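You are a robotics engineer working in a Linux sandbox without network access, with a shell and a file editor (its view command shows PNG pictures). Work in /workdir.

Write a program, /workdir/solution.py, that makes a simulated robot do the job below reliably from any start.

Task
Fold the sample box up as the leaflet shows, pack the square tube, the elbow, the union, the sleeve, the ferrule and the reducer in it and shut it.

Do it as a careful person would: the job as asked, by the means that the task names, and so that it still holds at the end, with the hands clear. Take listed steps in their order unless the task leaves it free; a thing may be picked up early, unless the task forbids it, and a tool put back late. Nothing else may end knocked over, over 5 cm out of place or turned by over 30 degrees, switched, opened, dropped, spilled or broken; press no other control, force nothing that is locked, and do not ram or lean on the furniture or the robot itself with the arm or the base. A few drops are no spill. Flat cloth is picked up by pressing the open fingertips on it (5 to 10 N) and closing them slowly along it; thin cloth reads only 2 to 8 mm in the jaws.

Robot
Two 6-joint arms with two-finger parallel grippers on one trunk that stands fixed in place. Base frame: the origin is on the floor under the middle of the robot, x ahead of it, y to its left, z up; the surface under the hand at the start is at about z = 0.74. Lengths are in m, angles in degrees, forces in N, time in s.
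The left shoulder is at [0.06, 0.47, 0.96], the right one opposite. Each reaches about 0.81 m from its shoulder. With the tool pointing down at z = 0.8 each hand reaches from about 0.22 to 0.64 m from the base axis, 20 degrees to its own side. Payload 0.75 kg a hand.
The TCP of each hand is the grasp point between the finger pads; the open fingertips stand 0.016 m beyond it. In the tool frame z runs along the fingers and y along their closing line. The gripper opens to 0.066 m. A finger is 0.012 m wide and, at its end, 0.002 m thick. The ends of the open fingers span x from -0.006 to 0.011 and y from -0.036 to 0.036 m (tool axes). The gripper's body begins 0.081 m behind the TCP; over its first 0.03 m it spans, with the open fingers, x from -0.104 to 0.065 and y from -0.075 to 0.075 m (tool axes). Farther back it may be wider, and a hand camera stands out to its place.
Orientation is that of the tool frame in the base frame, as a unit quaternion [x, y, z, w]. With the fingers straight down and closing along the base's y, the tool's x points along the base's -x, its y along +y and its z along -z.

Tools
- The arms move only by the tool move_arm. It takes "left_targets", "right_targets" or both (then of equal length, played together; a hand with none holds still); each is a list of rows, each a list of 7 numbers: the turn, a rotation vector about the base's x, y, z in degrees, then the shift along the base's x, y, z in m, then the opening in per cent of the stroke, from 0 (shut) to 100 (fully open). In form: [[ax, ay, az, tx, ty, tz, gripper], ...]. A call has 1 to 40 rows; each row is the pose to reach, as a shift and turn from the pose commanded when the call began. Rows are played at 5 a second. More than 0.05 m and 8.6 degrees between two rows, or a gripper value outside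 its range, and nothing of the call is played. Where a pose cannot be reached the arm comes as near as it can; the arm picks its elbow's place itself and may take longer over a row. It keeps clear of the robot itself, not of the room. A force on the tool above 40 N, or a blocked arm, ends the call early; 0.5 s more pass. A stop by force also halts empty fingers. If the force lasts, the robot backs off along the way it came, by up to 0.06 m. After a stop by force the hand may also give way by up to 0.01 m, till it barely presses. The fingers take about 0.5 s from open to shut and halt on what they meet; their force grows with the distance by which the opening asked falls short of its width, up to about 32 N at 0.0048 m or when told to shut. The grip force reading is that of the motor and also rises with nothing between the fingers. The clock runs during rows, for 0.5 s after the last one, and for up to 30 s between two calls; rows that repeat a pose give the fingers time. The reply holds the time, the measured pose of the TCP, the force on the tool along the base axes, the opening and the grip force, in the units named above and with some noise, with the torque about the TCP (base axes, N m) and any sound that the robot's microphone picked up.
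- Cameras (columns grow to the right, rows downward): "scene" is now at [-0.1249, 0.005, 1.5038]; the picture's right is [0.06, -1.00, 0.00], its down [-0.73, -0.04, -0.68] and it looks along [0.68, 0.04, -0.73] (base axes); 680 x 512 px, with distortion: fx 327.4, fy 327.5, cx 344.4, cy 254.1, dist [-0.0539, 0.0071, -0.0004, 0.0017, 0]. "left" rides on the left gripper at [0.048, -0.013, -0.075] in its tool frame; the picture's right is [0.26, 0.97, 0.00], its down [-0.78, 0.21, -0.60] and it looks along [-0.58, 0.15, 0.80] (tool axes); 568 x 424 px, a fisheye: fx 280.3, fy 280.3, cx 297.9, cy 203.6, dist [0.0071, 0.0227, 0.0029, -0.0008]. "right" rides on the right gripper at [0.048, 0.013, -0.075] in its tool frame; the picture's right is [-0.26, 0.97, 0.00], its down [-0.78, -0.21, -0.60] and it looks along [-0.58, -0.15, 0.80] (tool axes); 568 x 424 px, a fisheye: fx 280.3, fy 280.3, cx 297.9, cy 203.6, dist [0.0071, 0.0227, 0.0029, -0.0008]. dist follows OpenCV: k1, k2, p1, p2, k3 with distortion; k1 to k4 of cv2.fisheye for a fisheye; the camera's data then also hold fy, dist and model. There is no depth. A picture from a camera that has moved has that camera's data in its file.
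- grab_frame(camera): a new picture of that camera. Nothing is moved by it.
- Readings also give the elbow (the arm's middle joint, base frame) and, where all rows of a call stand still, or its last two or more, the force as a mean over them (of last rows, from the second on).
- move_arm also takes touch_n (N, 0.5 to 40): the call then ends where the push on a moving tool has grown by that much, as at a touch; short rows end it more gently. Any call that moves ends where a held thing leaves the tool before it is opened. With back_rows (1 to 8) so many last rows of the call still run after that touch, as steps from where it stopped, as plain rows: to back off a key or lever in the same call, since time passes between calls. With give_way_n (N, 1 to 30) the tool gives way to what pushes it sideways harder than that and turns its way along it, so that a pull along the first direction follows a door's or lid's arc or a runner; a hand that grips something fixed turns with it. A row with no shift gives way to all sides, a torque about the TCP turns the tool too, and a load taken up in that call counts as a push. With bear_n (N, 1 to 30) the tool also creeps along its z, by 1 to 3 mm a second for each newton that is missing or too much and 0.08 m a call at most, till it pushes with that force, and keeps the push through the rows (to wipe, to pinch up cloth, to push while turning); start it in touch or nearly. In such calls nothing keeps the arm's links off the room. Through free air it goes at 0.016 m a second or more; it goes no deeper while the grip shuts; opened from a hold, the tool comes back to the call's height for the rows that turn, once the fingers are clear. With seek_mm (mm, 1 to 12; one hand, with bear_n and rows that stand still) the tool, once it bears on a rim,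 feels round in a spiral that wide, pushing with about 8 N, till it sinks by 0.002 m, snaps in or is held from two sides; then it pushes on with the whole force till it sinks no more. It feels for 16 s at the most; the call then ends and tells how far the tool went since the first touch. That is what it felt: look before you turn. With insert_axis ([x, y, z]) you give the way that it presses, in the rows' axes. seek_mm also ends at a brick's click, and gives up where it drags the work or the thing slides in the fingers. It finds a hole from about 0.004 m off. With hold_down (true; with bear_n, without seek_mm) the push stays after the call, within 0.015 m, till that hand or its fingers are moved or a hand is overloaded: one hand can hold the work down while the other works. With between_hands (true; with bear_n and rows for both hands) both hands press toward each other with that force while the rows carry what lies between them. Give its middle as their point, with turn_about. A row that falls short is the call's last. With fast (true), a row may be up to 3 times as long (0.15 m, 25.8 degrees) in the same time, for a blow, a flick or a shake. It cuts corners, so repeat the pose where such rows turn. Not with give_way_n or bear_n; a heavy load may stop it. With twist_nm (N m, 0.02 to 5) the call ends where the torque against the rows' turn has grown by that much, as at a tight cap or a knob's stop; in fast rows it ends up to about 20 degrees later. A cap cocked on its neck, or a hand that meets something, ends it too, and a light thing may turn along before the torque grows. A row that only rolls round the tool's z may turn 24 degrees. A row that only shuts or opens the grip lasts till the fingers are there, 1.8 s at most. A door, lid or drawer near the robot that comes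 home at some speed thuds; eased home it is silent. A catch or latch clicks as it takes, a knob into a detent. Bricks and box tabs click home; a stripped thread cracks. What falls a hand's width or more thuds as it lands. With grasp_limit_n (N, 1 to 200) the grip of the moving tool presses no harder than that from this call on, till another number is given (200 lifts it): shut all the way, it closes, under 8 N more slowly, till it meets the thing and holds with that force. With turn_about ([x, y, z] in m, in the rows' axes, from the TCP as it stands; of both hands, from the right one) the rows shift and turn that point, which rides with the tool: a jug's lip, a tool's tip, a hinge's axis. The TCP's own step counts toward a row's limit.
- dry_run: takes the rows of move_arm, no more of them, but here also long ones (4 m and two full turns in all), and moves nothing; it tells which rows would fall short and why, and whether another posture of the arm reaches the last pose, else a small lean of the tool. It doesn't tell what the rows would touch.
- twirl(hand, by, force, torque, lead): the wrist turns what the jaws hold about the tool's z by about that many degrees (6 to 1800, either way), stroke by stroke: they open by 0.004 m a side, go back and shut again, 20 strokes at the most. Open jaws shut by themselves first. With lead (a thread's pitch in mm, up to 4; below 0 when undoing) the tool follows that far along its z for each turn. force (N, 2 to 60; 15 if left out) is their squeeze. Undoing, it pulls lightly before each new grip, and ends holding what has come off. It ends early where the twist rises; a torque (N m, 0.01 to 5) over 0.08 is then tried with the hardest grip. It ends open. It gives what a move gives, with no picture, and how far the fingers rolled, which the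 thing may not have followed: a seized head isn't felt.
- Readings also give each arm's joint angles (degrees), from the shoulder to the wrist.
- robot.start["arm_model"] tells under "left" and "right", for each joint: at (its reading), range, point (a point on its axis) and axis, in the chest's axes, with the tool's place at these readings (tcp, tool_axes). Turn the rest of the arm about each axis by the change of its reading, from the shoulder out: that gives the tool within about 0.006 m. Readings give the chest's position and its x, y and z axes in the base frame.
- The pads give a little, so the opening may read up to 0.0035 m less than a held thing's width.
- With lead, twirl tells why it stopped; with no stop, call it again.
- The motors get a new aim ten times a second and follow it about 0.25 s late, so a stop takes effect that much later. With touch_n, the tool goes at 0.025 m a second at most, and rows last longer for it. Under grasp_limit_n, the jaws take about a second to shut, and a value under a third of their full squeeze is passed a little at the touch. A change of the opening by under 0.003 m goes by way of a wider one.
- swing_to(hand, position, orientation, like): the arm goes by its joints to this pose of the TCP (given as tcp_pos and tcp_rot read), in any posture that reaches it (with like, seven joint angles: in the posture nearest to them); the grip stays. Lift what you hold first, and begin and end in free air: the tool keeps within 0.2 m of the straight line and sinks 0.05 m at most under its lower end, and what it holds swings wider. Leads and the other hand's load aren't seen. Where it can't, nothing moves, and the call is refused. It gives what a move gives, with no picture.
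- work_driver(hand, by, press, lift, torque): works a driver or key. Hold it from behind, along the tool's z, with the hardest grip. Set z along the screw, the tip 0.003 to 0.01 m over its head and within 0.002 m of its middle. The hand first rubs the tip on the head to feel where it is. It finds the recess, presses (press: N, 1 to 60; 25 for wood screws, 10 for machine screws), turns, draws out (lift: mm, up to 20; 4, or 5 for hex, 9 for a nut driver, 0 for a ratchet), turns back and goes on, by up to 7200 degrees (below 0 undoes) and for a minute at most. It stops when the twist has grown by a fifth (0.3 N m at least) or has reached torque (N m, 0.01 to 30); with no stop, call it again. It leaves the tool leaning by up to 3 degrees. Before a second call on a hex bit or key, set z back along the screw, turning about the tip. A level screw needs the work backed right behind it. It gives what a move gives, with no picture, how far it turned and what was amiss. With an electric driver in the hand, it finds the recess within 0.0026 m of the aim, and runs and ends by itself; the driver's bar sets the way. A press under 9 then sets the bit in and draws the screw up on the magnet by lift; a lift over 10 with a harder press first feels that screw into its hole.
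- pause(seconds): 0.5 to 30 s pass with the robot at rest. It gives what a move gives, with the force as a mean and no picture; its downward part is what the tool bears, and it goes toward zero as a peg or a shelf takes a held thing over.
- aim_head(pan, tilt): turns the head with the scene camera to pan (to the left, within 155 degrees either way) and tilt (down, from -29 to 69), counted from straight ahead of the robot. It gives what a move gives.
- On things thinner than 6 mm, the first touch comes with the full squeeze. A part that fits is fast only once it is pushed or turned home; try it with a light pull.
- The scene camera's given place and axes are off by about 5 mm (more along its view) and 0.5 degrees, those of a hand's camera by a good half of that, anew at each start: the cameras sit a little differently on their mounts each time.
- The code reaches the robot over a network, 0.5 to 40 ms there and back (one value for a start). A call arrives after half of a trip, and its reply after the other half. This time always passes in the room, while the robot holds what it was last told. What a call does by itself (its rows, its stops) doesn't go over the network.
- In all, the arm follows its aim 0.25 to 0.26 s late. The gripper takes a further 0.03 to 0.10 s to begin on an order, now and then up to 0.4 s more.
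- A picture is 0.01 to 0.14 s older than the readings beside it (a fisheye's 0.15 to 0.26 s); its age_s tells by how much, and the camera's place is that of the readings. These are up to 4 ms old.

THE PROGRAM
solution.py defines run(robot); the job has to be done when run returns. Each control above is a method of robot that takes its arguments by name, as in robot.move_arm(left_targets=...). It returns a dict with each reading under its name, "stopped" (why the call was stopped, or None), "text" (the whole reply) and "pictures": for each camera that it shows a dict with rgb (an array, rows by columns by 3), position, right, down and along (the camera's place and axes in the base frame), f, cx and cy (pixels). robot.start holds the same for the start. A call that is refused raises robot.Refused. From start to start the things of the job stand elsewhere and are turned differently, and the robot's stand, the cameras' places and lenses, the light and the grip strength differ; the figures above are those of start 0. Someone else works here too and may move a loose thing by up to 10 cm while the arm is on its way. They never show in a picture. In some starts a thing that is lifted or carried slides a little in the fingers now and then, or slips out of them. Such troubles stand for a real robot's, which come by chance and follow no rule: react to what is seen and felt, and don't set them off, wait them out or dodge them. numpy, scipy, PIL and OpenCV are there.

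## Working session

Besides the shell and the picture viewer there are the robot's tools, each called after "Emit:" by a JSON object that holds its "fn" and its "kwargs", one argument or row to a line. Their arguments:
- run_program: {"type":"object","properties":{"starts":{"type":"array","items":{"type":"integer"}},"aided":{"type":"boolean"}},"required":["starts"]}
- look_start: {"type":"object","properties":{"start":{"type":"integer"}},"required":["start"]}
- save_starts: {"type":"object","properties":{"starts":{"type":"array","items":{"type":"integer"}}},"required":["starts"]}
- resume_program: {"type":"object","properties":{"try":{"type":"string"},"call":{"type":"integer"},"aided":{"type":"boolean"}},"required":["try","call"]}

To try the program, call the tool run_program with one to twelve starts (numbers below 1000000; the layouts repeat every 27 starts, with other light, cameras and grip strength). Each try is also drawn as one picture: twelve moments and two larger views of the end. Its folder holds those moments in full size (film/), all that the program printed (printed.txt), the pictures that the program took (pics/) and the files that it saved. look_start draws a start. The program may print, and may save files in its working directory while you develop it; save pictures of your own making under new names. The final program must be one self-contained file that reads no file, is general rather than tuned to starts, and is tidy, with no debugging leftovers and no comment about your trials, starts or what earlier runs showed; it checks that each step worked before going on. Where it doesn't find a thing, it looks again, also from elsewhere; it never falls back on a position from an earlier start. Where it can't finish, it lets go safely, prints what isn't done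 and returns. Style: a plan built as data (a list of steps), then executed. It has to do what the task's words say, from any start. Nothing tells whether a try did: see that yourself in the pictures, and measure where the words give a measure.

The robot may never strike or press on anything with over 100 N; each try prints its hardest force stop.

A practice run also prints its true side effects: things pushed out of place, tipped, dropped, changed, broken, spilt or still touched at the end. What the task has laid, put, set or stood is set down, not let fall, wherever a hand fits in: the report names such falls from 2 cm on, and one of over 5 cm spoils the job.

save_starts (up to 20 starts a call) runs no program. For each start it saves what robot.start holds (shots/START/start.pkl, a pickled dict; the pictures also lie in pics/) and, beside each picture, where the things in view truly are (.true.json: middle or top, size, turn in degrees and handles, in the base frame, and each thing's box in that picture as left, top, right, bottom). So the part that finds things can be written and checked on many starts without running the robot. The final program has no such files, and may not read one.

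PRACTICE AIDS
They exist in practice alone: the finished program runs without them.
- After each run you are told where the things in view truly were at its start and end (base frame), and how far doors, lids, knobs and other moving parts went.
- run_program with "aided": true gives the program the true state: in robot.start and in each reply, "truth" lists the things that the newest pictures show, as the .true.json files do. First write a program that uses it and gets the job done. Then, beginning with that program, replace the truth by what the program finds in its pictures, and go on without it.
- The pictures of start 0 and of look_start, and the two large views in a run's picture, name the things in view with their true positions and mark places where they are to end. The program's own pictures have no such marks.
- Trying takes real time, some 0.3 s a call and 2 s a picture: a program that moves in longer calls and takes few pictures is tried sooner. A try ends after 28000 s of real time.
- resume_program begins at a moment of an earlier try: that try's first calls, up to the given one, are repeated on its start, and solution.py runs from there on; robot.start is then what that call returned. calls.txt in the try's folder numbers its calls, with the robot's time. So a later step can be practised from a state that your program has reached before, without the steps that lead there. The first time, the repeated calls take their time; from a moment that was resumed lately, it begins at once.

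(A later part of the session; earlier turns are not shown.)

```bash
cd /workdir; ls; wc -l src/*.py tools/*.py; ls runs | tail -20
```

```text
exp
pics
runs
shots
solution.py
src
start0
tools
   163 src/a_geom.py
   183 src/b_arm.py
   220 src/c_box.py
   139 src/d_rig.py
    52 src/e_calib.py
   192 src/f_parts.py
    68 src/f_track.py
   467 src/g_job.py
   194 src/h_pack.py
    72 src/y_plan.py
    10 src/z_run.py
    36 tools/ba.py
     6 tools/build.py
    33 tools/cam.py
   161 tools/dev.py
     8 tools/ed.py
    53 tools/flat.py
    23 tools/fric.py
    25 tools/kin.py
    25 tools/kp.py
    22 tools/lib.py
    16 tools/mont.py
    15 tools/resid.py
    39 tools/slots.py
  2222 total
055_start12
056_start12
057_start12
058_start10
058_start12
058_start5
059_start12
060_start5
061_start0
061_start19
061_start2
061_start7
062_start0
062_start2
062_start7
063_start0
063_start2
063_start7
064_start12
064_start2
```

```bash
cd /workdir; cat src/a_geom.py src/b_arm.py src/c_box.py
```

```text
import re
from functools import cached_property
from itertools import combinations

import cv2
import numpy as np
from scipy.ndimage import gaussian_filter, map_coordinates, median_filter
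from scipy.optimize import least_squares
from scipy.spatial.distance import cdist
from scipy.spatial.transform import Rotation

TABLE = 0.74
CARD = 0.0016
X, Y, Z = np.eye(3)


class Trouble(Exception):
    """A step that could not be done."""


class Halted(Trouble):
    """A move that ended early."""


# ---------------------------------------------------------------- geometry

def unit(v):
    v = np.asarray(v, float)
    return v / (np.linalg.norm(v, axis=-1, keepdims=True) + 1e-12)


def rot(vector):
    """Rotation matrix of a rotation vector in radians."""
    return cv2.Rodrigues(np.asarray(vector, float))[0]


def rotvec(matrix):
    return Rotation.from_matrix(matrix).as_rotvec()


def frame(place=(0, 0, 0), axes=None):
    pose = np.eye(4)
    pose[:3, 3] = place
    if axes is not None:
        pose[:3, :3] = axes
    return pose


def turn(axis, degrees, pivot=(0, 0, 0)):
    """The rigid motion that turns about an axis through a pivot."""
    axes = rot(unit(axis) * np.radians(degrees))
    return frame(pivot - axes @ np.asarray(pivot, float), axes)


def inverse(pose):
    return frame(-pose[:3, :3].T @ pose[:3, 3], pose[:3, :3].T)


def apply(pose, points):
    return np.asarray(points, float) @ pose[:3, :3].T + pose[:3, 3]


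def twist(values):
    """A small motion given as rotation vector and shift."""
    return frame(values[3:6], rot(values[:3]))


def blend(first, second, share):
    step = rotvec(second[:3, :3] @ first[:3, :3].T)
    return frame(first[:3, 3] + share * (second[:3, 3] - first[:3, 3]), rot(step * share) @ first[:3, :3])


def apart(first, second):
    """Distance and angle (degrees) between two poses."""
    return (np.linalg.norm(first[:3, 3] - second[:3, 3]),
            np.degrees(np.linalg.norm(rotvec(second[:3, :3] @ first[:3, :3].T))))


def wrap(degrees):
    return (degrees + 180) % 360 - 180


def heading(degrees):
    return np.array([np.cos(np.radians(degrees)), np.sin(np.radians(degrees)), 0.0])


def bearing(vector):
    return np.degrees(np.arctan2(vector[1], vector[0]))


def tool_axes(along, closing):
    """Tool axes with the fingers along one direction and their closing line nearest to another."""
    z = unit(along)
    y = unit(closing - z * np.dot(closing, z))
    return np.column_stack([np.cross(y, z), y, z])


# ---------------------------------------------------------------- pictures

class Picture:
    """One picture with its lens, its pose in the room and two maps: log brightness and log red/blue."""

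    def __init__(self, data):
        self.rgb = np.asarray(data["rgb"])[..., :3]
        axes = Rotation.from_matrix(np.column_stack([data["right"], data["down"], data["along"]])).as_matrix()
        self.pose = frame(data["position"], axes)
        self.focal = np.array([data["f"], data.get("fy", data["f"])], float)
        self.centre = np.array([data["cx"], data["cy"]], float)
        self.dist = np.array(data.get("dist", np.zeros(5)), float)
        self.fisheye = data.get("model") == "fisheye"
        values = self.rgb.astype(np.float32) + 4
        self.warmth = gaussian_filter(np.log(values[..., 0] / values[..., 2]), 0.8)
        self.light = gaussian_filter(np.log(values.mean(2)), 0.7)
        self.hidden = np.zeros(self.light.shape, np.float32)

    @cached_property
    def colours(self):
        """Log red/green and log green/blue, both against the table's, and log brightness."""
        logs = np.log(gaussian_filter(self.rgb.astype(np.float32) + 4, (0.7, 0.7, 0)))
        pixels = self.project(np.stack(np.broadcast_arrays(np.arange(0.3, 0.68, 0.008)[:, None], np.arange(-0.52, 0.52, 0.008), TABLE), -1))
        light, warmth = self.sample(self.light, pixels), self.sample(self.warmth, pixels)
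        lit = light > np.percentile(light[light > 0], 90) - 0.5
        table = pixels[lit & (warmth < np.percentile(warmth[lit], 15) + 0.12)]
        return [layer - np.median(self.sample(layer, table)) for layer in (logs[..., 0] - logs[..., 1], logs[..., 1] - logs[..., 2])] + [self.light]

    @cached_property
    def brown(self):
        """Up to 1 where the picture shows card, down to -1 where it shows something else, 0 where the robot hides it."""
        return np.clip((self.colours[0] + self.colours[1] - 0.23) / 0.12, -1, 1) * (1 - self.hidden)

    def lens(self, local):
        """Pixels of points given in the camera's frame."""
        k = self.dist
        if self.fisheye:
            radius = np.hypot(local[..., 0], local[..., 1]) + 1e-12
            angle = np.minimum(np.arctan2(radius, local[..., 2]), 1.7)
            a2 = angle * angle
            scale = angle * (1 + a2 * (k[0] + a2 * (k[1] + a2 * (k[2] + a2 * k[3])))) / radius
            return local[..., :2] * scale[..., None] * self.focal + self.centre
        depth = np.maximum(local[..., 2], 1e-3)
        x, y = local[..., 0] / depth, local[..., 1] / depth
        r2 = np.minimum(x * x + y * y, 3.0)
        gain = 1 + r2 * (k[0] + r2 * (k[1] + r2 * k[4]))
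        bent = np.stack([x * gain + 2 * k[2] * x * y + k[3] * (r2 + 2 * x * x),
                         y * gain + k[2] * (r2 + 2 * y * y) + 2 * k[3] * x * y], -1)
        return bent * self.focal + self.centre

    def project(self, points):
        return self.lens(apply(inverse(self.pose), points))

    def rays(self, pixels):
        pixels = np.asarray(pixels, float).reshape(-1, 1, 2)
        matrix = np.array([[self.focal[0], 0, self.centre[0]], [0, self.focal[1], self.centre[1]], [0, 0, 1]])
        undo = cv2.fisheye.undistortPoints if self.fisheye else cv2.undistortPoints
        flat = undo(pixels, matrix, self.dist).reshape(-1, 2)
        return unit(np.column_stack([flat, np.ones(len(flat))])) @ self.pose[:3, :3].T

    def on_plane(self, pixels, height):
        rays = self.rays(pixels)
        return self.pose[:3, 3] + rays * ((height - self.pose[2, 3]) / rays[:, 2])[:, None]

    def sample(self, image, pixels, outside=0.0):
        return map_coordinates(image, [pixels[..., 1], pixels[..., 0]], order=1, cval=outside)


# ---------------------------------------------------------------- arms

JOINTS = [0, 1, 3, 4, 5, 6]
STROKE = 0.066
TIP = np.array([0.003, 0.0, 0.0168])
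MOUNTS = {"left": frame((0.0482, -0.0127, -0.0748), rot((-0.5439, -0.4181, 1.2644))),
          "right": frame((0.0482, 0.0128, -0.0742), rot((-0.4481, -0.5825, 1.7594)))}
FINGER = np.array([(0.008, 0.0, 0.0168), (-0.0019, 0.0, 0.0169), (-0.0273, 0.0069, -0.055), (0.0165, 0.0199, -0.025),
                   (0.008, 0.0024, 0.0168), (-0.0019, 0.002, 0.0169), (-0.013, 0.02, -0.025), (-0.028, 0.026, -0.055),
                   (0.028, 0.0069, -0.042), (0.028, 0.026, -0.042), (0.028, 0.0069, -0.055), (0.028, 0.026, -0.06),
                   (-0.02, 0.008, -0.081), (0.02, 0.008, -0.081), (-0.02, 0.03, -0.081), (0.02, 0.03, -0.081)])
STIFFNESS = np.array([110.0, 265.0, 227.0, 15.0, 37.0, 10.0])


class Arm:
    """Kinematics of one arm, its calibration and the play that friction leaves in its joints."""

    def __init__(self, start, side):
        model = start["arm_model"][side]
        self.side = side
        self.sign = 1 if side == "left" else -1
        self.zero = np.radians(np.array(model["at"])[JOINTS])
        self.limits = np.radians(np.array(model["range"])[JOINTS])
        self.pivots = np.array(model["point"])[JOINTS] + start["chest position"]
        self.axes = unit(np.array(model["axis"])[JOINTS])
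        self.home = frame(np.add(model["tcp"], start["chest position"]),
                          Rotation.from_matrix(np.array(model["tool_axes"]).T).as_matrix())
        self.shoulder = self.pivots[1]
        self.offsets = np.zeros(6)
        self.mount = MOUNTS[side]
        self.way = np.zeros(6)
        self.opening = STROKE
        self.push = np.zeros(3)
        self.read(start)
        self.order = self.reading.copy()
        self.goal, self.aim, self.lost = self.pose, self.q, False

    def chain(self, q):
        """The flange pose at these joint angles, with each joint's axis and a point on it."""
        axes, place = np.eye(3), np.zeros(3)
        lines, points = [], []
        for axis, pivot, angle in zip(self.axes, self.pivots, q - self.zero):
            lines.append(axes @ axis)
            points.append(axes @ pivot + place)
            step = rot(axis * angle)
            place = place + axes @ (pivot - step @ pivot)
            axes = axes @ step
        return frame(place, axes) @ self.home, np.array(lines), np.array(points)

    def jacobian(self, q):
        pose, lines, points = self.chain(q)
        return pose, np.vstack([np.cross(lines, pose[:3, 3] - points).T, lines.T])

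    def invert(self, target, q, rounds=40, damping=2e-6):
        """Joint angles near q that bring the flange to the target, and the error that is left."""
        for _ in range(rounds):
            pose, jacobian = self.jacobian(q)
            error = np.r_[target[:3, 3] - pose[:3, 3], 0.2 * rotvec(target[:3, :3] @ pose[:3, :3].T)]
            if np.linalg.norm(error) < 3e-5:
                break
            jacobian[3:] *= 0.2
            step = jacobian.T @ np.linalg.solve(jacobian @ jacobian.T + damping * np.eye(6), error)
            q = np.clip(q + step * min(1.0, 0.3 / np.abs(step).max()), *self.limits.T)
        return q, np.linalg.norm(error)

    def true_pose(self, q):
        return self.chain(q + self.offsets)[0]

    def solve(self, pose, q):
        """Joint readings at which the fingers truly stand at this pose."""
        q, error = self.invert(pose, q + self.offsets)
        return q - self.offsets, error

    def read(self, reply):
        self.reading = frame(reply[self.side + "_tcp_pos"], Rotation.from_quat(reply[self.side + "_tcp_rot"]).as_matrix())
        rough = np.radians(np.array(reply[self.side + "_joint angles"])[JOINTS])
        self.q = self.invert(self.reading, rough, 2, 2e-3)[0]
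        self.gap = reply[self.side + "_finger_gap"]
        self.force = np.array(reply[self.side + "_ft_force"])

    @property
    def pose(self):
        return self.true_pose(self.q)

    def lag(self, q):
        """How far each joint sags under the arm's weight, and how far friction makes it trail its order."""
        pose, lines, points = self.chain(q)
        hand = pose[:3, 3] - 0.1 * pose[:3, 2]
        arm_lever = np.cross(0.3 * points[2] + 0.35 * points[4] + 0.35 * hand - points[1], lines[1])[2]
        hand_lever = np.cross(hand - points[4], lines[4])[2]
        return (np.radians([0, 3.6 * arm_lever, 0.33, 0, 2.8 * hand_lever, 0]),
                np.radians([0.14, 0.4 + 1.9 * arm_lever, 0.38, 0.12, 0.22, 0.14]))

    def orders(self, path, pushes):
        """Poses to command so that the joints, lagging by their play, follow a path of joint angles."""
        poses = []
        for q, push in zip(path, pushes):
            aim = q + self.jacobian(q)[1][:3].T @ push / STIFFNESS
            moved = np.abs(aim - self.aim) > np.radians(0.06)
            self.way, self.aim = np.where(moved, np.sign(aim - self.aim), self.way), np.where(moved, aim, self.aim)
            sag, play = self.lag(q)
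            poses.append(self.chain(aim + self.way * play - sag)[0])
        return poses

    def postures(self, pose):
        """The sets of joint readings that reach a pose, elbow up."""
        wrist = pose[:3, 3] - 0.2 * pose[:3, 2] - self.shoulder
        swing = -self.sign * np.arctan2(wrist[1], wrist[0])
        first = self.solve(pose, self.q)
        found = [first[0]] if first[1] < 3e-4 else []
        for roll, pitch, spin in ((0, 1, 0), (0, 1, 2.2), (0, 1, -2.2), (1.5, 1, -1.5), (-1.5, 1, 1.5), (0, -0.5, 1), (0, -0.5, -1)):
            if found:
                break
            q, error = self.solve(pose, np.array([swing, 0.5, 1.5, roll, pitch, spin]))
            found += [q] * bool(error < 3e-4)
        for q in found[:1]:
            flipped = q + self.offsets
            flipped[3:] = flipped[3] + np.pi, -flipped[4], flipped[5] + np.pi
            flipped[[3, 5]] = (flipped[[3, 5]] + np.pi) % (2 * np.pi) - np.pi
            other, error = self.solve(pose, flipped - self.offsets)
            found += [other] * bool(error < 3e-4)
        return found


def finger_points(gap):
    """The corners of both fingers in the tool's frame."""
    return np.array([(FINGER + (0, gap / 2, 0)) * (1, side, 1) for side in (-1, 1)])


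def hand_blocks(gap):
    """The hand as blocks in the tool's frame, each by two opposite corners."""
    return np.array([[(-0.033, -0.075, -0.115), (0.033, 0.075, -0.081)], [(-0.104, -0.022, -0.135), (-0.04, 0.022, -0.085)],
                     [(0.03, -0.025, -0.1), (0.065, 0.025, -0.07)], [(-0.03, -0.03, -0.24), (0.03, 0.03, -0.12)],
                     [(-0.028, -gap / 2 - 0.027, -0.081), (0.028, gap / 2 + 0.027, -0.04)],
                     [(-0.01, -gap / 2 - 0.012, -0.04), (0.014, gap / 2 + 0.012, 0.017)]])


def hand_points(gap):
    grid = np.array(np.meshgrid(*[np.linspace(0, 1, 5)] * 3)).reshape(3, -1).T
    return np.vstack([low + grid * (high - low) for low, high in hand_blocks(gap)])


def hand_skin(gap):
    """Points on the tapering fingers and on the corners of the hand's body, in the tool's frame."""
    fingers = [(x, side * (gap / 2 + y), TIP[2] - back) for back in np.arange(0, 0.057, 0.008) for side in (-1, 1)
               for y in (0, 0.002 + 0.43 * back) for x in np.linspace(-0.002 - 0.35 * back, 0.008 + 0.34 * back, 3)]
    return np.vstack([fingers, hand_points(gap)[:375:4]])


def hand_distance(points, pose, gap):
    """How near some points come to a hand."""
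    local, blocks = apply(inverse(pose), points)[:, None], hand_blocks(gap)
    return np.linalg.norm(np.maximum(np.maximum(blocks[:, 0] - local, local - blocks[:, 1]), 0), axis=2).min()


def fit_mount(pictures, side):
    """Where the hand's camera sits on the tool, from the outline of the open fingertips."""
    light = np.exp(np.percentile([picture.light for picture in pictures], 75, axis=0))
    places, ways = [], []
    for sign, corners in zip((-1, 1), finger_points(STROKE)):
        for first, second, count, sense in ((4, 3, 14, -1), (0, 1, 6, 1), (1, 2, 18, 1)):
            for share in np.linspace(0.12, 0.8, count):
                places.append(corners[first] + share * (corners[second] - corners[first]))
                ways.append((corners[second] - corners[first]) * sign * sense)
    places, ways = np.array(places), np.array(ways)

    def pixels(shift, points):
        return pictures[0].lens(apply(inverse(MOUNTS[side]), points - shift))

    shift = np.zeros(3)
    for span in (32, 24, 16, 10, 6, 3):
        spots = pixels(shift, places)
        across = unit((pixels(shift, places + 1e-3 * ways) - spots) @ [[0, 1], [-1, 0]])
        steps = np.arange(-span - 2, span + 2.01, 0.25)
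        profile = pictures[0].sample(light, spots[:, None] + across[:, None] * steps[:, None])
        rise = (profile[:, 12:-4] - profile[:, 4:-12]) * (profile[:, :-16] < 0.7 * profile[:, 16:])
        found = spots + across * steps[8:-8][rise.argmax(1)][:, None]
        clear = rise.max(1) > 15
        shift = least_squares(lambda s: np.r_[((pixels(s, places) - found) * across).sum(1) * clear, s / 0.01],
                              shift, x_scale=0.001, loss="cauchy", f_scale=span / 5).x
    return frame(shift) @ MOUNTS[side]


# ---------------------------------------------------------------- the box

def mirrored(half):
    return half + [(-x, y) for x, y in reversed(half)]


def blank_panels():
    """Each panel of the flat blank: its parent, a point on its crease, the way it extends from there, its outline.

    The blank's frame has its origin in the middle of the floor, y toward the lid and z up.
    """
    panels = {
        "floor": (None, (0, 0), Y, mirrored([(0.101, -0.0746), (0.101, 0.0746)])),
        "front": ("floor", (0, -0.0746), -Y, mirrored([(0.1015, -0.1288), (0.1015, -0.0746)])),
        "top": ("front", (0, -0.1288), -Y, mirrored([(0.099, -0.1333), (0.099, -0.1288)])),
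        "inner": ("top", (0, -0.1333), -Y, mirrored([(0.096, -0.185), (0.099, -0.1333)])),
        "back": ("floor", (0, 0.0746), Y, mirrored([(0.101, 0.0746), (0.101, 0.1285)])),
        "lid": ("back", (0, 0.1285), Y, mirrored([(0.0975, 0.1285), (0.0975, 0.2705)])),
        "flap": ("lid", (0, 0.2705), Y, mirrored([(0.093, 0.2705), (0.0805, 0.317)])),
    }
    side = [(0.101, -0.0722), (0.1553, -0.0722), (0.1553, 0.0722), (0.101, 0.0722)]
    front_ear = [(0.1033, -0.1305), (0.1445, -0.1305), (0.1535, -0.111), (0.1535, -0.0722), (0.1033, -0.0722)]
    back_ear = [(0.1033, 0.0722), (0.1535, 0.0722), (0.1535, 0.112), (0.1435, 0.1315), (0.1033, 0.1315)]
    wing = [(0.0975, 0.1345), (0.105, 0.1362), (0.113, 0.141), (0.129, 0.1585), (0.144, 0.186), (0.144, 0.2495),
            (0.0975, 0.266)]
    for sign, mark in ((1, "+"), (-1, "-")):
        for name, parent, pivot, way, outline in (
                ("side", "floor", (0.101, 0), X, side),
                ("front ear", "side" + mark, (0.128, -0.0722), -Y, front_ear),
                ("back ear", "side" + mark, (0.128, 0.0722), Y, back_ear),
                ("wing", "lid", (0.0975, 0.2), X, wing)):
            panels[name + mark] = (parent, (sign * pivot[0], pivot[1]), way * [sign, 1, 1],
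                                   [(sign * x, y) for x, y in outline[::sign]])
    return {name: (parent, np.array([*pivot, 0.0]), way, np.array([(x, y, 0.0) for x, y in outline]))
            for name, (parent, pivot, way, outline) in panels.items()}


PANELS = blank_panels()
NAMES = list(PANELS)


def carried_by(name):
    """The panel and all that hang on it."""
    return [name] + [further for other in NAMES if PANELS[other][0] == name for further in carried_by(other)]


def edge_samples(step=0.005):
    """Points along the cut edges and creases: panel, place, outward normal and the panel beyond a crease (or -1)."""
    rows = []
    for index, (name, (parent, pivot, way, outline)) in enumerate(PANELS.items()):
        for first, second in zip(outline, np.roll(outline, -1, 0)):
            length = np.linalg.norm(second - first)
            normal = np.cross(unit(second - first), Z)
            count = int(length / step) if length > 0.007 else 0
            for share in (np.arange(count) + 0.5) / max(count, 1):
                place = first + share * (second - first)
                if any(PANELS[child][0] == name and abs((place - PANELS[child][1]) @ PANELS[child][2]) < 1e-4
                       for child in NAMES):
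                    continue
                crease = parent is not None and abs((place - pivot) @ way) < 1e-4
                rows.append((index, place, normal, NAMES.index(parent) if crease else -1))
    return [np.array(column) for column in zip(*rows)]


EDGES = edge_samples()


class Box:
    """Where the floor of the box lies and how far each crease is folded (degrees)."""

    def __init__(self, pose, angles=None):
        self.pose = pose
        self.angles = dict.fromkeys(NAMES[1:], 0.0) | (angles or {})

    def changed(self, angles):
        return Box(self.pose, self.angles | angles)

    def frames(self):
        """For each panel, the motion that takes its flat outline to where it is."""
        frames = {"floor": self.pose}
        for name, (parent, pivot, way, _) in PANELS.items():
            if parent:
                frames[name] = frames[parent] @ turn(np.cross(way, Z), self.angles[name], pivot)
        return frames

    def corners(self):
        return {name: apply(pose, PANELS[name][3]) for name, pose in self.frames().items()}

    def surface(self):
        """Points all over those panels that stand off the table."""
        shares = np.linspace(0, 1, 7)[:, None]
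        points = np.vstack([first + shares * (second - first) for corners in self.corners().values()
                            for first, second in combinations(corners[::1 + len(corners) // 7], 2)])
        return points[points[:, 2] >= min(TABLE + 0.01, points[:, 2].max())]

    def cast(self, origin, rays):
        """For each ray, the first panel that it meets (-1 for none) and how far away."""
        nearest, which = np.full(len(rays), np.inf), np.full(len(rays), -1)
        for index, (name, pose) in enumerate(self.frames().items()):
            start, ways = apply(inverse(pose), origin), rays @ pose[:3, :3]
            reach = -start[2] / np.where(np.abs(ways[:, 2]) < 1e-9, 1e-9, ways[:, 2])
            outline = PANELS[name][3][:, :2]
            sides = np.roll(outline, -1, 0) - outline
            inward = np.column_stack([-sides[:, 1], sides[:, 0]])
            spots = start[:2] + ways[:, :2] * reach[:, None]
            hit = (spots @ inward.T >= (outline * inward).sum(1)).all(1) & (reach > 0) & (reach < nearest)
            nearest[hit], which[hit] = reach[hit], index
        return which, nearest


def match_edges(picture, box, span):
    """Looks up to span pixels across each visible edge of the box for that edge in the picture.

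    Gives, for the edges in view: panel, place on the flat blank, direction of search, pixel found and weight.
    """
    panel, flat, normal, beyond = EDGES
    frames = np.array(list(box.frames().values()))[panel]
    axes, eye = frames[:, :3, :3], picture.pose[:3, 3]
    places = np.einsum("nij,nj->ni", axes, flat) + frames[:, :3, 3]
    outward = np.einsum("nij,nj->ni", axes, normal)
    sight = unit(eye - places)
    facing = (axes[:, :, 2] * sight).sum(1)
    lift = np.sign(facing) * np.where((beyond < 0) & ((outward * sight).sum(1) > 0), -0.5, 0.5) * CARD
    flat = flat + np.outer(lift, Z)
    places = places + axes[:, :, 2] * lift[:, None]
    pixels = picture.project(places)
    tangent = picture.project(places + 1e-4 * np.cross(axes[:, :, 2], outward)) - pixels
    across = unit(np.column_stack([tangent[:, 1], -tangent[:, 0]]))
    across *= np.sign(((picture.project(places + 1e-4 * outward) - pixels) * across).sum(1))[:, None]
    distance = np.linalg.norm(eye - places, axis=1)
    seen = (box.cast(eye, -sight)[1] > distance - 0.006) & (picture.sample(picture.hidden, pixels, 1) < 0.5)
    panel, flat, beyond, pixels, across, distance = (a[seen] for a in (panel, flat, beyond, pixels, across, distance))
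    if not seen.any():
        return panel, flat, across, pixels, distance
    margin = np.maximum(2.5, 0.004 * picture.focal[0] / distance)[:, None]
    inside = box.cast(eye, picture.rays(pixels - across * margin))[0]
    outside = box.cast(eye, picture.rays(pixels + across * margin))[0]
    normals = np.array([pose[:3, 2] for pose in box.frames().values()])
    rim = (inside >= 0) & (outside < 0)
    level = (inside >= 0) & (outside >= 0) & ((normals[inside] * normals[outside]).sum(1) > 0.97)
    line = level & (beyond >= 0)
    fold = (inside >= 0) & (outside >= 0) & ~level

    steps = np.arange(-span - 4, span + 4.01, 0.5)
    grid = pixels[:, None] + across[:, None] * steps[:, None]
    warmth, light = picture.sample(picture.warmth, grid), picture.sample(picture.light, grid)
    blocked = picture.sample(picture.hidden, grid, 1) > 0.1
    score = np.zeros((len(pixels), len(steps) - 16))
    score[rim] = (warmth[:, 5:-11] - warmth[:, 11:-5])[rim] / 0.25
    if span <= 8:
        score[line] = ((light[:, :-16] + light[:, 16:]) / 2 - light[:, 8:-8])[line] / 0.05
    score[fold] = np.abs(light[:, 6:-10] - light[:, 10:-6])[fold] / 0.08
    score[blocked[:, :-16] | blocked[:, 16:] | blocked[:, 8:-8]] = 0
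    rows = np.arange(len(pixels))
    best = np.clip((score * (1 - 0.5 * (steps[8:-8] / span) ** 2)).argmax(1), 1, score.shape[1] - 2)
    before, peak, after = score[rows, best - 1], score[rows, best], score[rows, best + 1]
    shift = steps[8:-8][best] + 0.25 * np.clip((before - after) / np.minimum(before - 2 * peak + after, -1e-9), -1, 1)
    weight = (peak > 0.55) * np.where(rim, 1.0, 0.35)
    keep = (rim | fold | (line & (span <= 8))) & ~blocked[:, len(steps) // 2]
    return panel[keep], flat[keep], across[keep], (pixels + across * shift[:, None])[keep], weight[keep]


def edge_equations(picture, box, match, creases):
    """Misfit of matched edges in pixels, and its slopes by a twist of the box (about its middle) and by its creases."""
    panel, flat, across, found, _ = match
    frames = box.frames()
    poses = np.array(list(frames.values()))[panel]
    places = np.einsum("nij,nj->ni", poses[:, :3, :3], flat) + poses[:, :3, 3]
    pixels = picture.project(places)
    slope = np.column_stack([((picture.project(places + 1e-5 * axis) - pixels) * across).sum(1) / 1e-5 for axis in (X, Y, Z)])
    columns = [np.cross(places - box.pose[:3, 3], slope), slope]
    for name in creases:
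        _, pivot, way, _ = PANELS[name]
        motion = np.cross(frames[name][:3, :3] @ np.cross(way, Z), places - apply(frames[name], pivot))
        columns.append(((motion * slope).sum(1) * np.isin(panel, [NAMES.index(n) for n in carried_by(name)]))[:, None])
    return ((found - pixels) * across).sum(1), np.hstack(columns)


def shifted(pose, step):
    """The pose after a twist about its own origin, in the room's axes."""
    return frame(pose[:3, 3] + step[3:6], rot(step[:3]) @ pose[:3, :3])


def fit_view(picture, box, spans):
    """Fits all six freedoms of the box to one picture. Gives the pose, its information matrix and the share that fits."""
    box = Box(box.pose, box.angles)
    information, share = np.zeros((6, 6)), 0.0
    for span in spans:
        match = match_edges(picture, box, span)
        if len(match[0]) < 40:
            return box.pose, information, 0.0
        for _ in range(4):
            misfit, slopes = edge_equations(picture, box, match, [])
            weight = match[4] / (1 + (misfit / (0.2 * span + 0.1)) ** 2)
            information = slopes.T @ (slopes * weight[:, None])
            steady = np.diag([300] * 3 + [3e4] * 3) * span / 10
            box.pose = shifted(box.pose, np.linalg.solve(information + steady, slopes.T @ (weight * misfit)))
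        share = ((np.abs(misfit) < 1.5) & (match[4] > 0)).mean()
    return box.pose, information, share


def find_box(picture, box, yaws):
    """The box's pose, by laying its outline over a top view of the table at each of these turns. None if it isn't there."""
    cell, low, eye = 0.005, np.array([-0.2, -0.85]), picture.pose[:3, 3]
    xs, ys = np.meshgrid(np.arange(260) * cell + low[0], np.arange(340) * cell + low[1], indexing="ij")
    brown = picture.sample(picture.brown, picture.project(np.stack([xs, ys, np.full_like(xs, TABLE)], -1)))
    best = (0.4, None)
    for yaw in yaws:
        pose, shape = box.pose @ turn(Z, yaw), np.zeros((181, 181), np.uint8)
        for corners in Box(pose, box.angles).corners().values():
            spots = eye + (corners - eye) * (TABLE - eye[2]) / (corners - eye)[:, 2:] - pose[:3, 3]
            cv2.fillConvexPoly(shape, np.round((spots[:, 1::-1] / cell + 90) * 8).astype(np.int32), 1, shift=3)
        template = 2.0 * shape - cv2.dilate(shape, np.ones((9, 9), np.uint8))
        template /= np.abs(template).sum()
        _, score, _, (column, row) = cv2.minMaxLoc(cv2.matchTemplate(brown.astype(np.float32), template.astype(np.float32), cv2.TM_CCORR))
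        if score > best[0]:
            best = (score, frame([*low + (np.array([row, column]) + 90) * cell, pose[2, 3]], pose[:3, :3]))
    return best[1]
```

```bash
cd /workdir; cat src/d_rig.py
```

```text
# ---------------------------------------------------------------- the robot

class Way:
    """A way point of one hand: tool pose, finger gap (None keeps it) and the force that it is to press with."""

    def __init__(self, pose, gap=None, push=(0, 0, 0)):
        self.pose, self.gap, self.push = pose, gap, np.array(push, float)


class Rig:
    """Moves the calibrated arms and takes pictures."""

    def __init__(self, robot):
        self.robot = robot
        self.arms = {side: Arm(robot.start, side) for side in ("left", "right")}
        self.scene_error = np.eye(4)
        self.clicks = 0

    def note(self, reply):
        for arm in self.arms.values():
            arm.read(reply)
        self.clicks += str(reply.get("heard")).count("click")
        return reply

    def look(self, camera):
        picture = Picture(self.robot.grab_frame(camera=camera)["pictures"][camera])
        dark = picture.light < np.percentile(picture.light, 90) - 0.95
        dark &= picture.warmth < np.median(picture.warmth[dark]) + 0.3
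        if camera == "scene":
            picture.pose = self.scene_error @ picture.pose
        else:
            arm = self.arms[camera]
            picture.pose, picture.q = arm.pose @ arm.mount, arm.q
        picture.hidden = cv2.dilate(cv2.morphologyEx(dark.astype(np.float32), cv2.MORPH_OPEN, np.ones((4, 4))), np.ones((5, 5)))
        return picture

    def command(self, arm, order, q):
        """Commands a pose outright. Rows only tell changes, and a stop leaves it unknown what they start from."""
        self.note(self.robot.swing_to(hand=arm.side, position=order[:3, 3].tolist(),
                                      orientation=Rotation.from_matrix(order[:3, :3]).as_quat().tolist(),
                                      like=np.degrees(np.insert(q, 2, 0)).tolist()))
        arm.order, arm.lost = order, False

    def swing(self, arm, q):
        arm.way = np.sign(q - arm.q)
        self.command(arm, arm.chain(q)[0], q)
        arm.goal, arm.aim, arm.push = arm.pose, arm.q, np.zeros(3)

    def trace(self, arm, ways, speed, after=None):
        """Rows (joint readings, gap, push) along straight lines through the way points, from here or after a row."""
        rows, q = [], after[0] if after else arm.q
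        last = Way(arm.true_pose(q), *after[1:]) if after else Way(arm.goal, arm.opening, arm.push)
        for way in ways:
            way = Way(way.pose, last.gap if way.gap is None else way.gap, way.push)
            distance, angle = apart(last.pose, way.pose)
            count = int(max(distance / (0.2 * speed), angle / min(6.0, 80 * speed), abs(way.gap - last.gap) / 0.025) + 0.999) or 1
            for share in np.arange(1, count + 1) / count:
                q, error = arm.solve(blend(last.pose, way.pose, share), q)
                if error > 0.002:
                    raise Trouble(f"the {arm.side} hand cannot reach {way.pose[:3, 3].round(3)}")
                rows.append((q, last.gap + share * (way.gap - last.gap), last.push + share * (way.push - last.push)))
            last = way
        return rows

    def other(self, arm):
        return self.arms["left" if arm.side == "right" else "right"]

    def room(self, arm, rows):
        """How near the hand comes to the other one along these rows."""
        other = self.other(arm)
        return min(hand_distance(apply(arm.true_pose(q), hand_points(gap)), other.goal, other.opening) for q, gap, _ in rows)

    def play(self, tracks, rest=1):
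        """Plays rows for one or both arms together; the shorter track waits at its end."""
        if len(tracks) == 1 and any(self.room(arm, rows[1:] or rows) <= 0 for arm, rows in tracks.items()):
            raise Trouble("the hands would meet")
        length = max(len(rows) for rows in tracks.values()) + rest
        orders = [{arm: (arm.order, arm.opening) for arm in self.arms.values()} for _ in range(length)]
        for arm, rows in tracks.items():
            rows = rows + rows[-1:] * (length - len(rows))
            for order, pose, row in zip(orders, arm.orders([row[0] for row in rows], [row[2] for row in rows]), rows):
                order[arm] = (pose, row[1])
        while orders:
            orders = orders[self.send(orders):]
        for arm, rows in tracks.items():
            arm.goal, arm.push = arm.true_pose(rows[-1][0]), rows[-1][2]

    def send(self, orders):
        """Makes one call of as many orders as fit into it, and tells how many of them are done."""
        steps, last = [], {arm: arm.order for arm in self.arms.values()}
        for index, order in enumerate(orders):
            spans = [apart(last[arm], pose) for arm, (pose, _) in order.items()]
            count = int(max(max(distance / 0.048, angle / 8.3) for distance, angle in spans)) + 1
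            steps += [(index + part // count, {arm: (blend(last[arm], pose, part / count), gap) for arm, (pose, gap) in order.items()})
                      for part in range(1, count + 1)]
            last = {arm: pose for arm, (pose, _) in order.items()}
        steps = steps[:40]
        reply = self.note(self.robot.move_arm(**{arm.side + "_targets": [
            [*np.degrees(rotvec(step[arm][0][:3, :3] @ arm.order[:3, :3].T)).tolist(),
             *(step[arm][0][:3, 3] - arm.order[:3, 3]).tolist(), float(np.clip(step[arm][1] / STROKE, 0, 1) * 100)]
            for _, step in steps] for arm in last}))
        stop, row = str(reply["stopped"]), re.search(r"row (\d+)", str(reply["stopped"]))
        done, step = steps[min(int(row[1]), len(steps)) - 1 if row else -1]
        for arm in last:
            arm.order, arm.opening = step[arm]
        if "left the tool" in stop:
            for arm in sorted(last, key=lambda arm: -np.linalg.norm(arm.push)):
                self.command(arm, arm.order, arm.q)
        elif reply["stopped"] or "out of reach" in reply["text"]:
            for arm in last:
                arm.order, arm.goal, arm.aim, arm.push, arm.lost = arm.reading.copy(), arm.pose, arm.q, np.zeros(3), True
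            raise Halted(stop if reply["stopped"] else "a pose was out of reach")
        return done

    def move(self, arm, ways, speed=0.06, rest=1):
        self.play({arm: self.trace(arm, ways, speed)}, rest)

    def steer(self, arm, ways, speed=0.04, most=7.0):
        """Takes way points one call at a time, each time pushing harder against what held the hand off the last one."""
        extra = np.zeros(3)
        for way in ways:
            self.move(arm, [Way(way.pose, way.gap, way.push + extra)], speed)
            reach = arm.jacobian(arm.q)[1][:3]
            extra += 0.7 * np.linalg.solve(reach / STIFFNESS @ reach.T, (arm.goal - arm.pose)[:3, 3])
            extra *= min(1, most / np.linalg.norm(extra))

    def glide(self, arm, q, gap=None, first=None):
        """Rows that take the joints straight to a posture."""
        gap, first = arm.opening if gap is None else gap, arm.q if first is None else first
        count = int(max(np.abs(q - first).max() / 0.16, apart(arm.true_pose(first), arm.true_pose(q))[0] / 0.03)) + 1
        return [(first + (q - first) * share, gap, np.zeros(3)) for share in np.arange(1, count + 1) / count]

    def posture(self, arm, pose, near=None):
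        found, near = arm.postures(pose), arm.q if near is None else near
        if not found:
            raise Trouble(f"the {arm.side} hand cannot reach {pose[:3, 3].round(3)}")
        return min(found, key=lambda q: np.abs(q - near)[3:].sum() + 0.5 * abs(q[3]))
```

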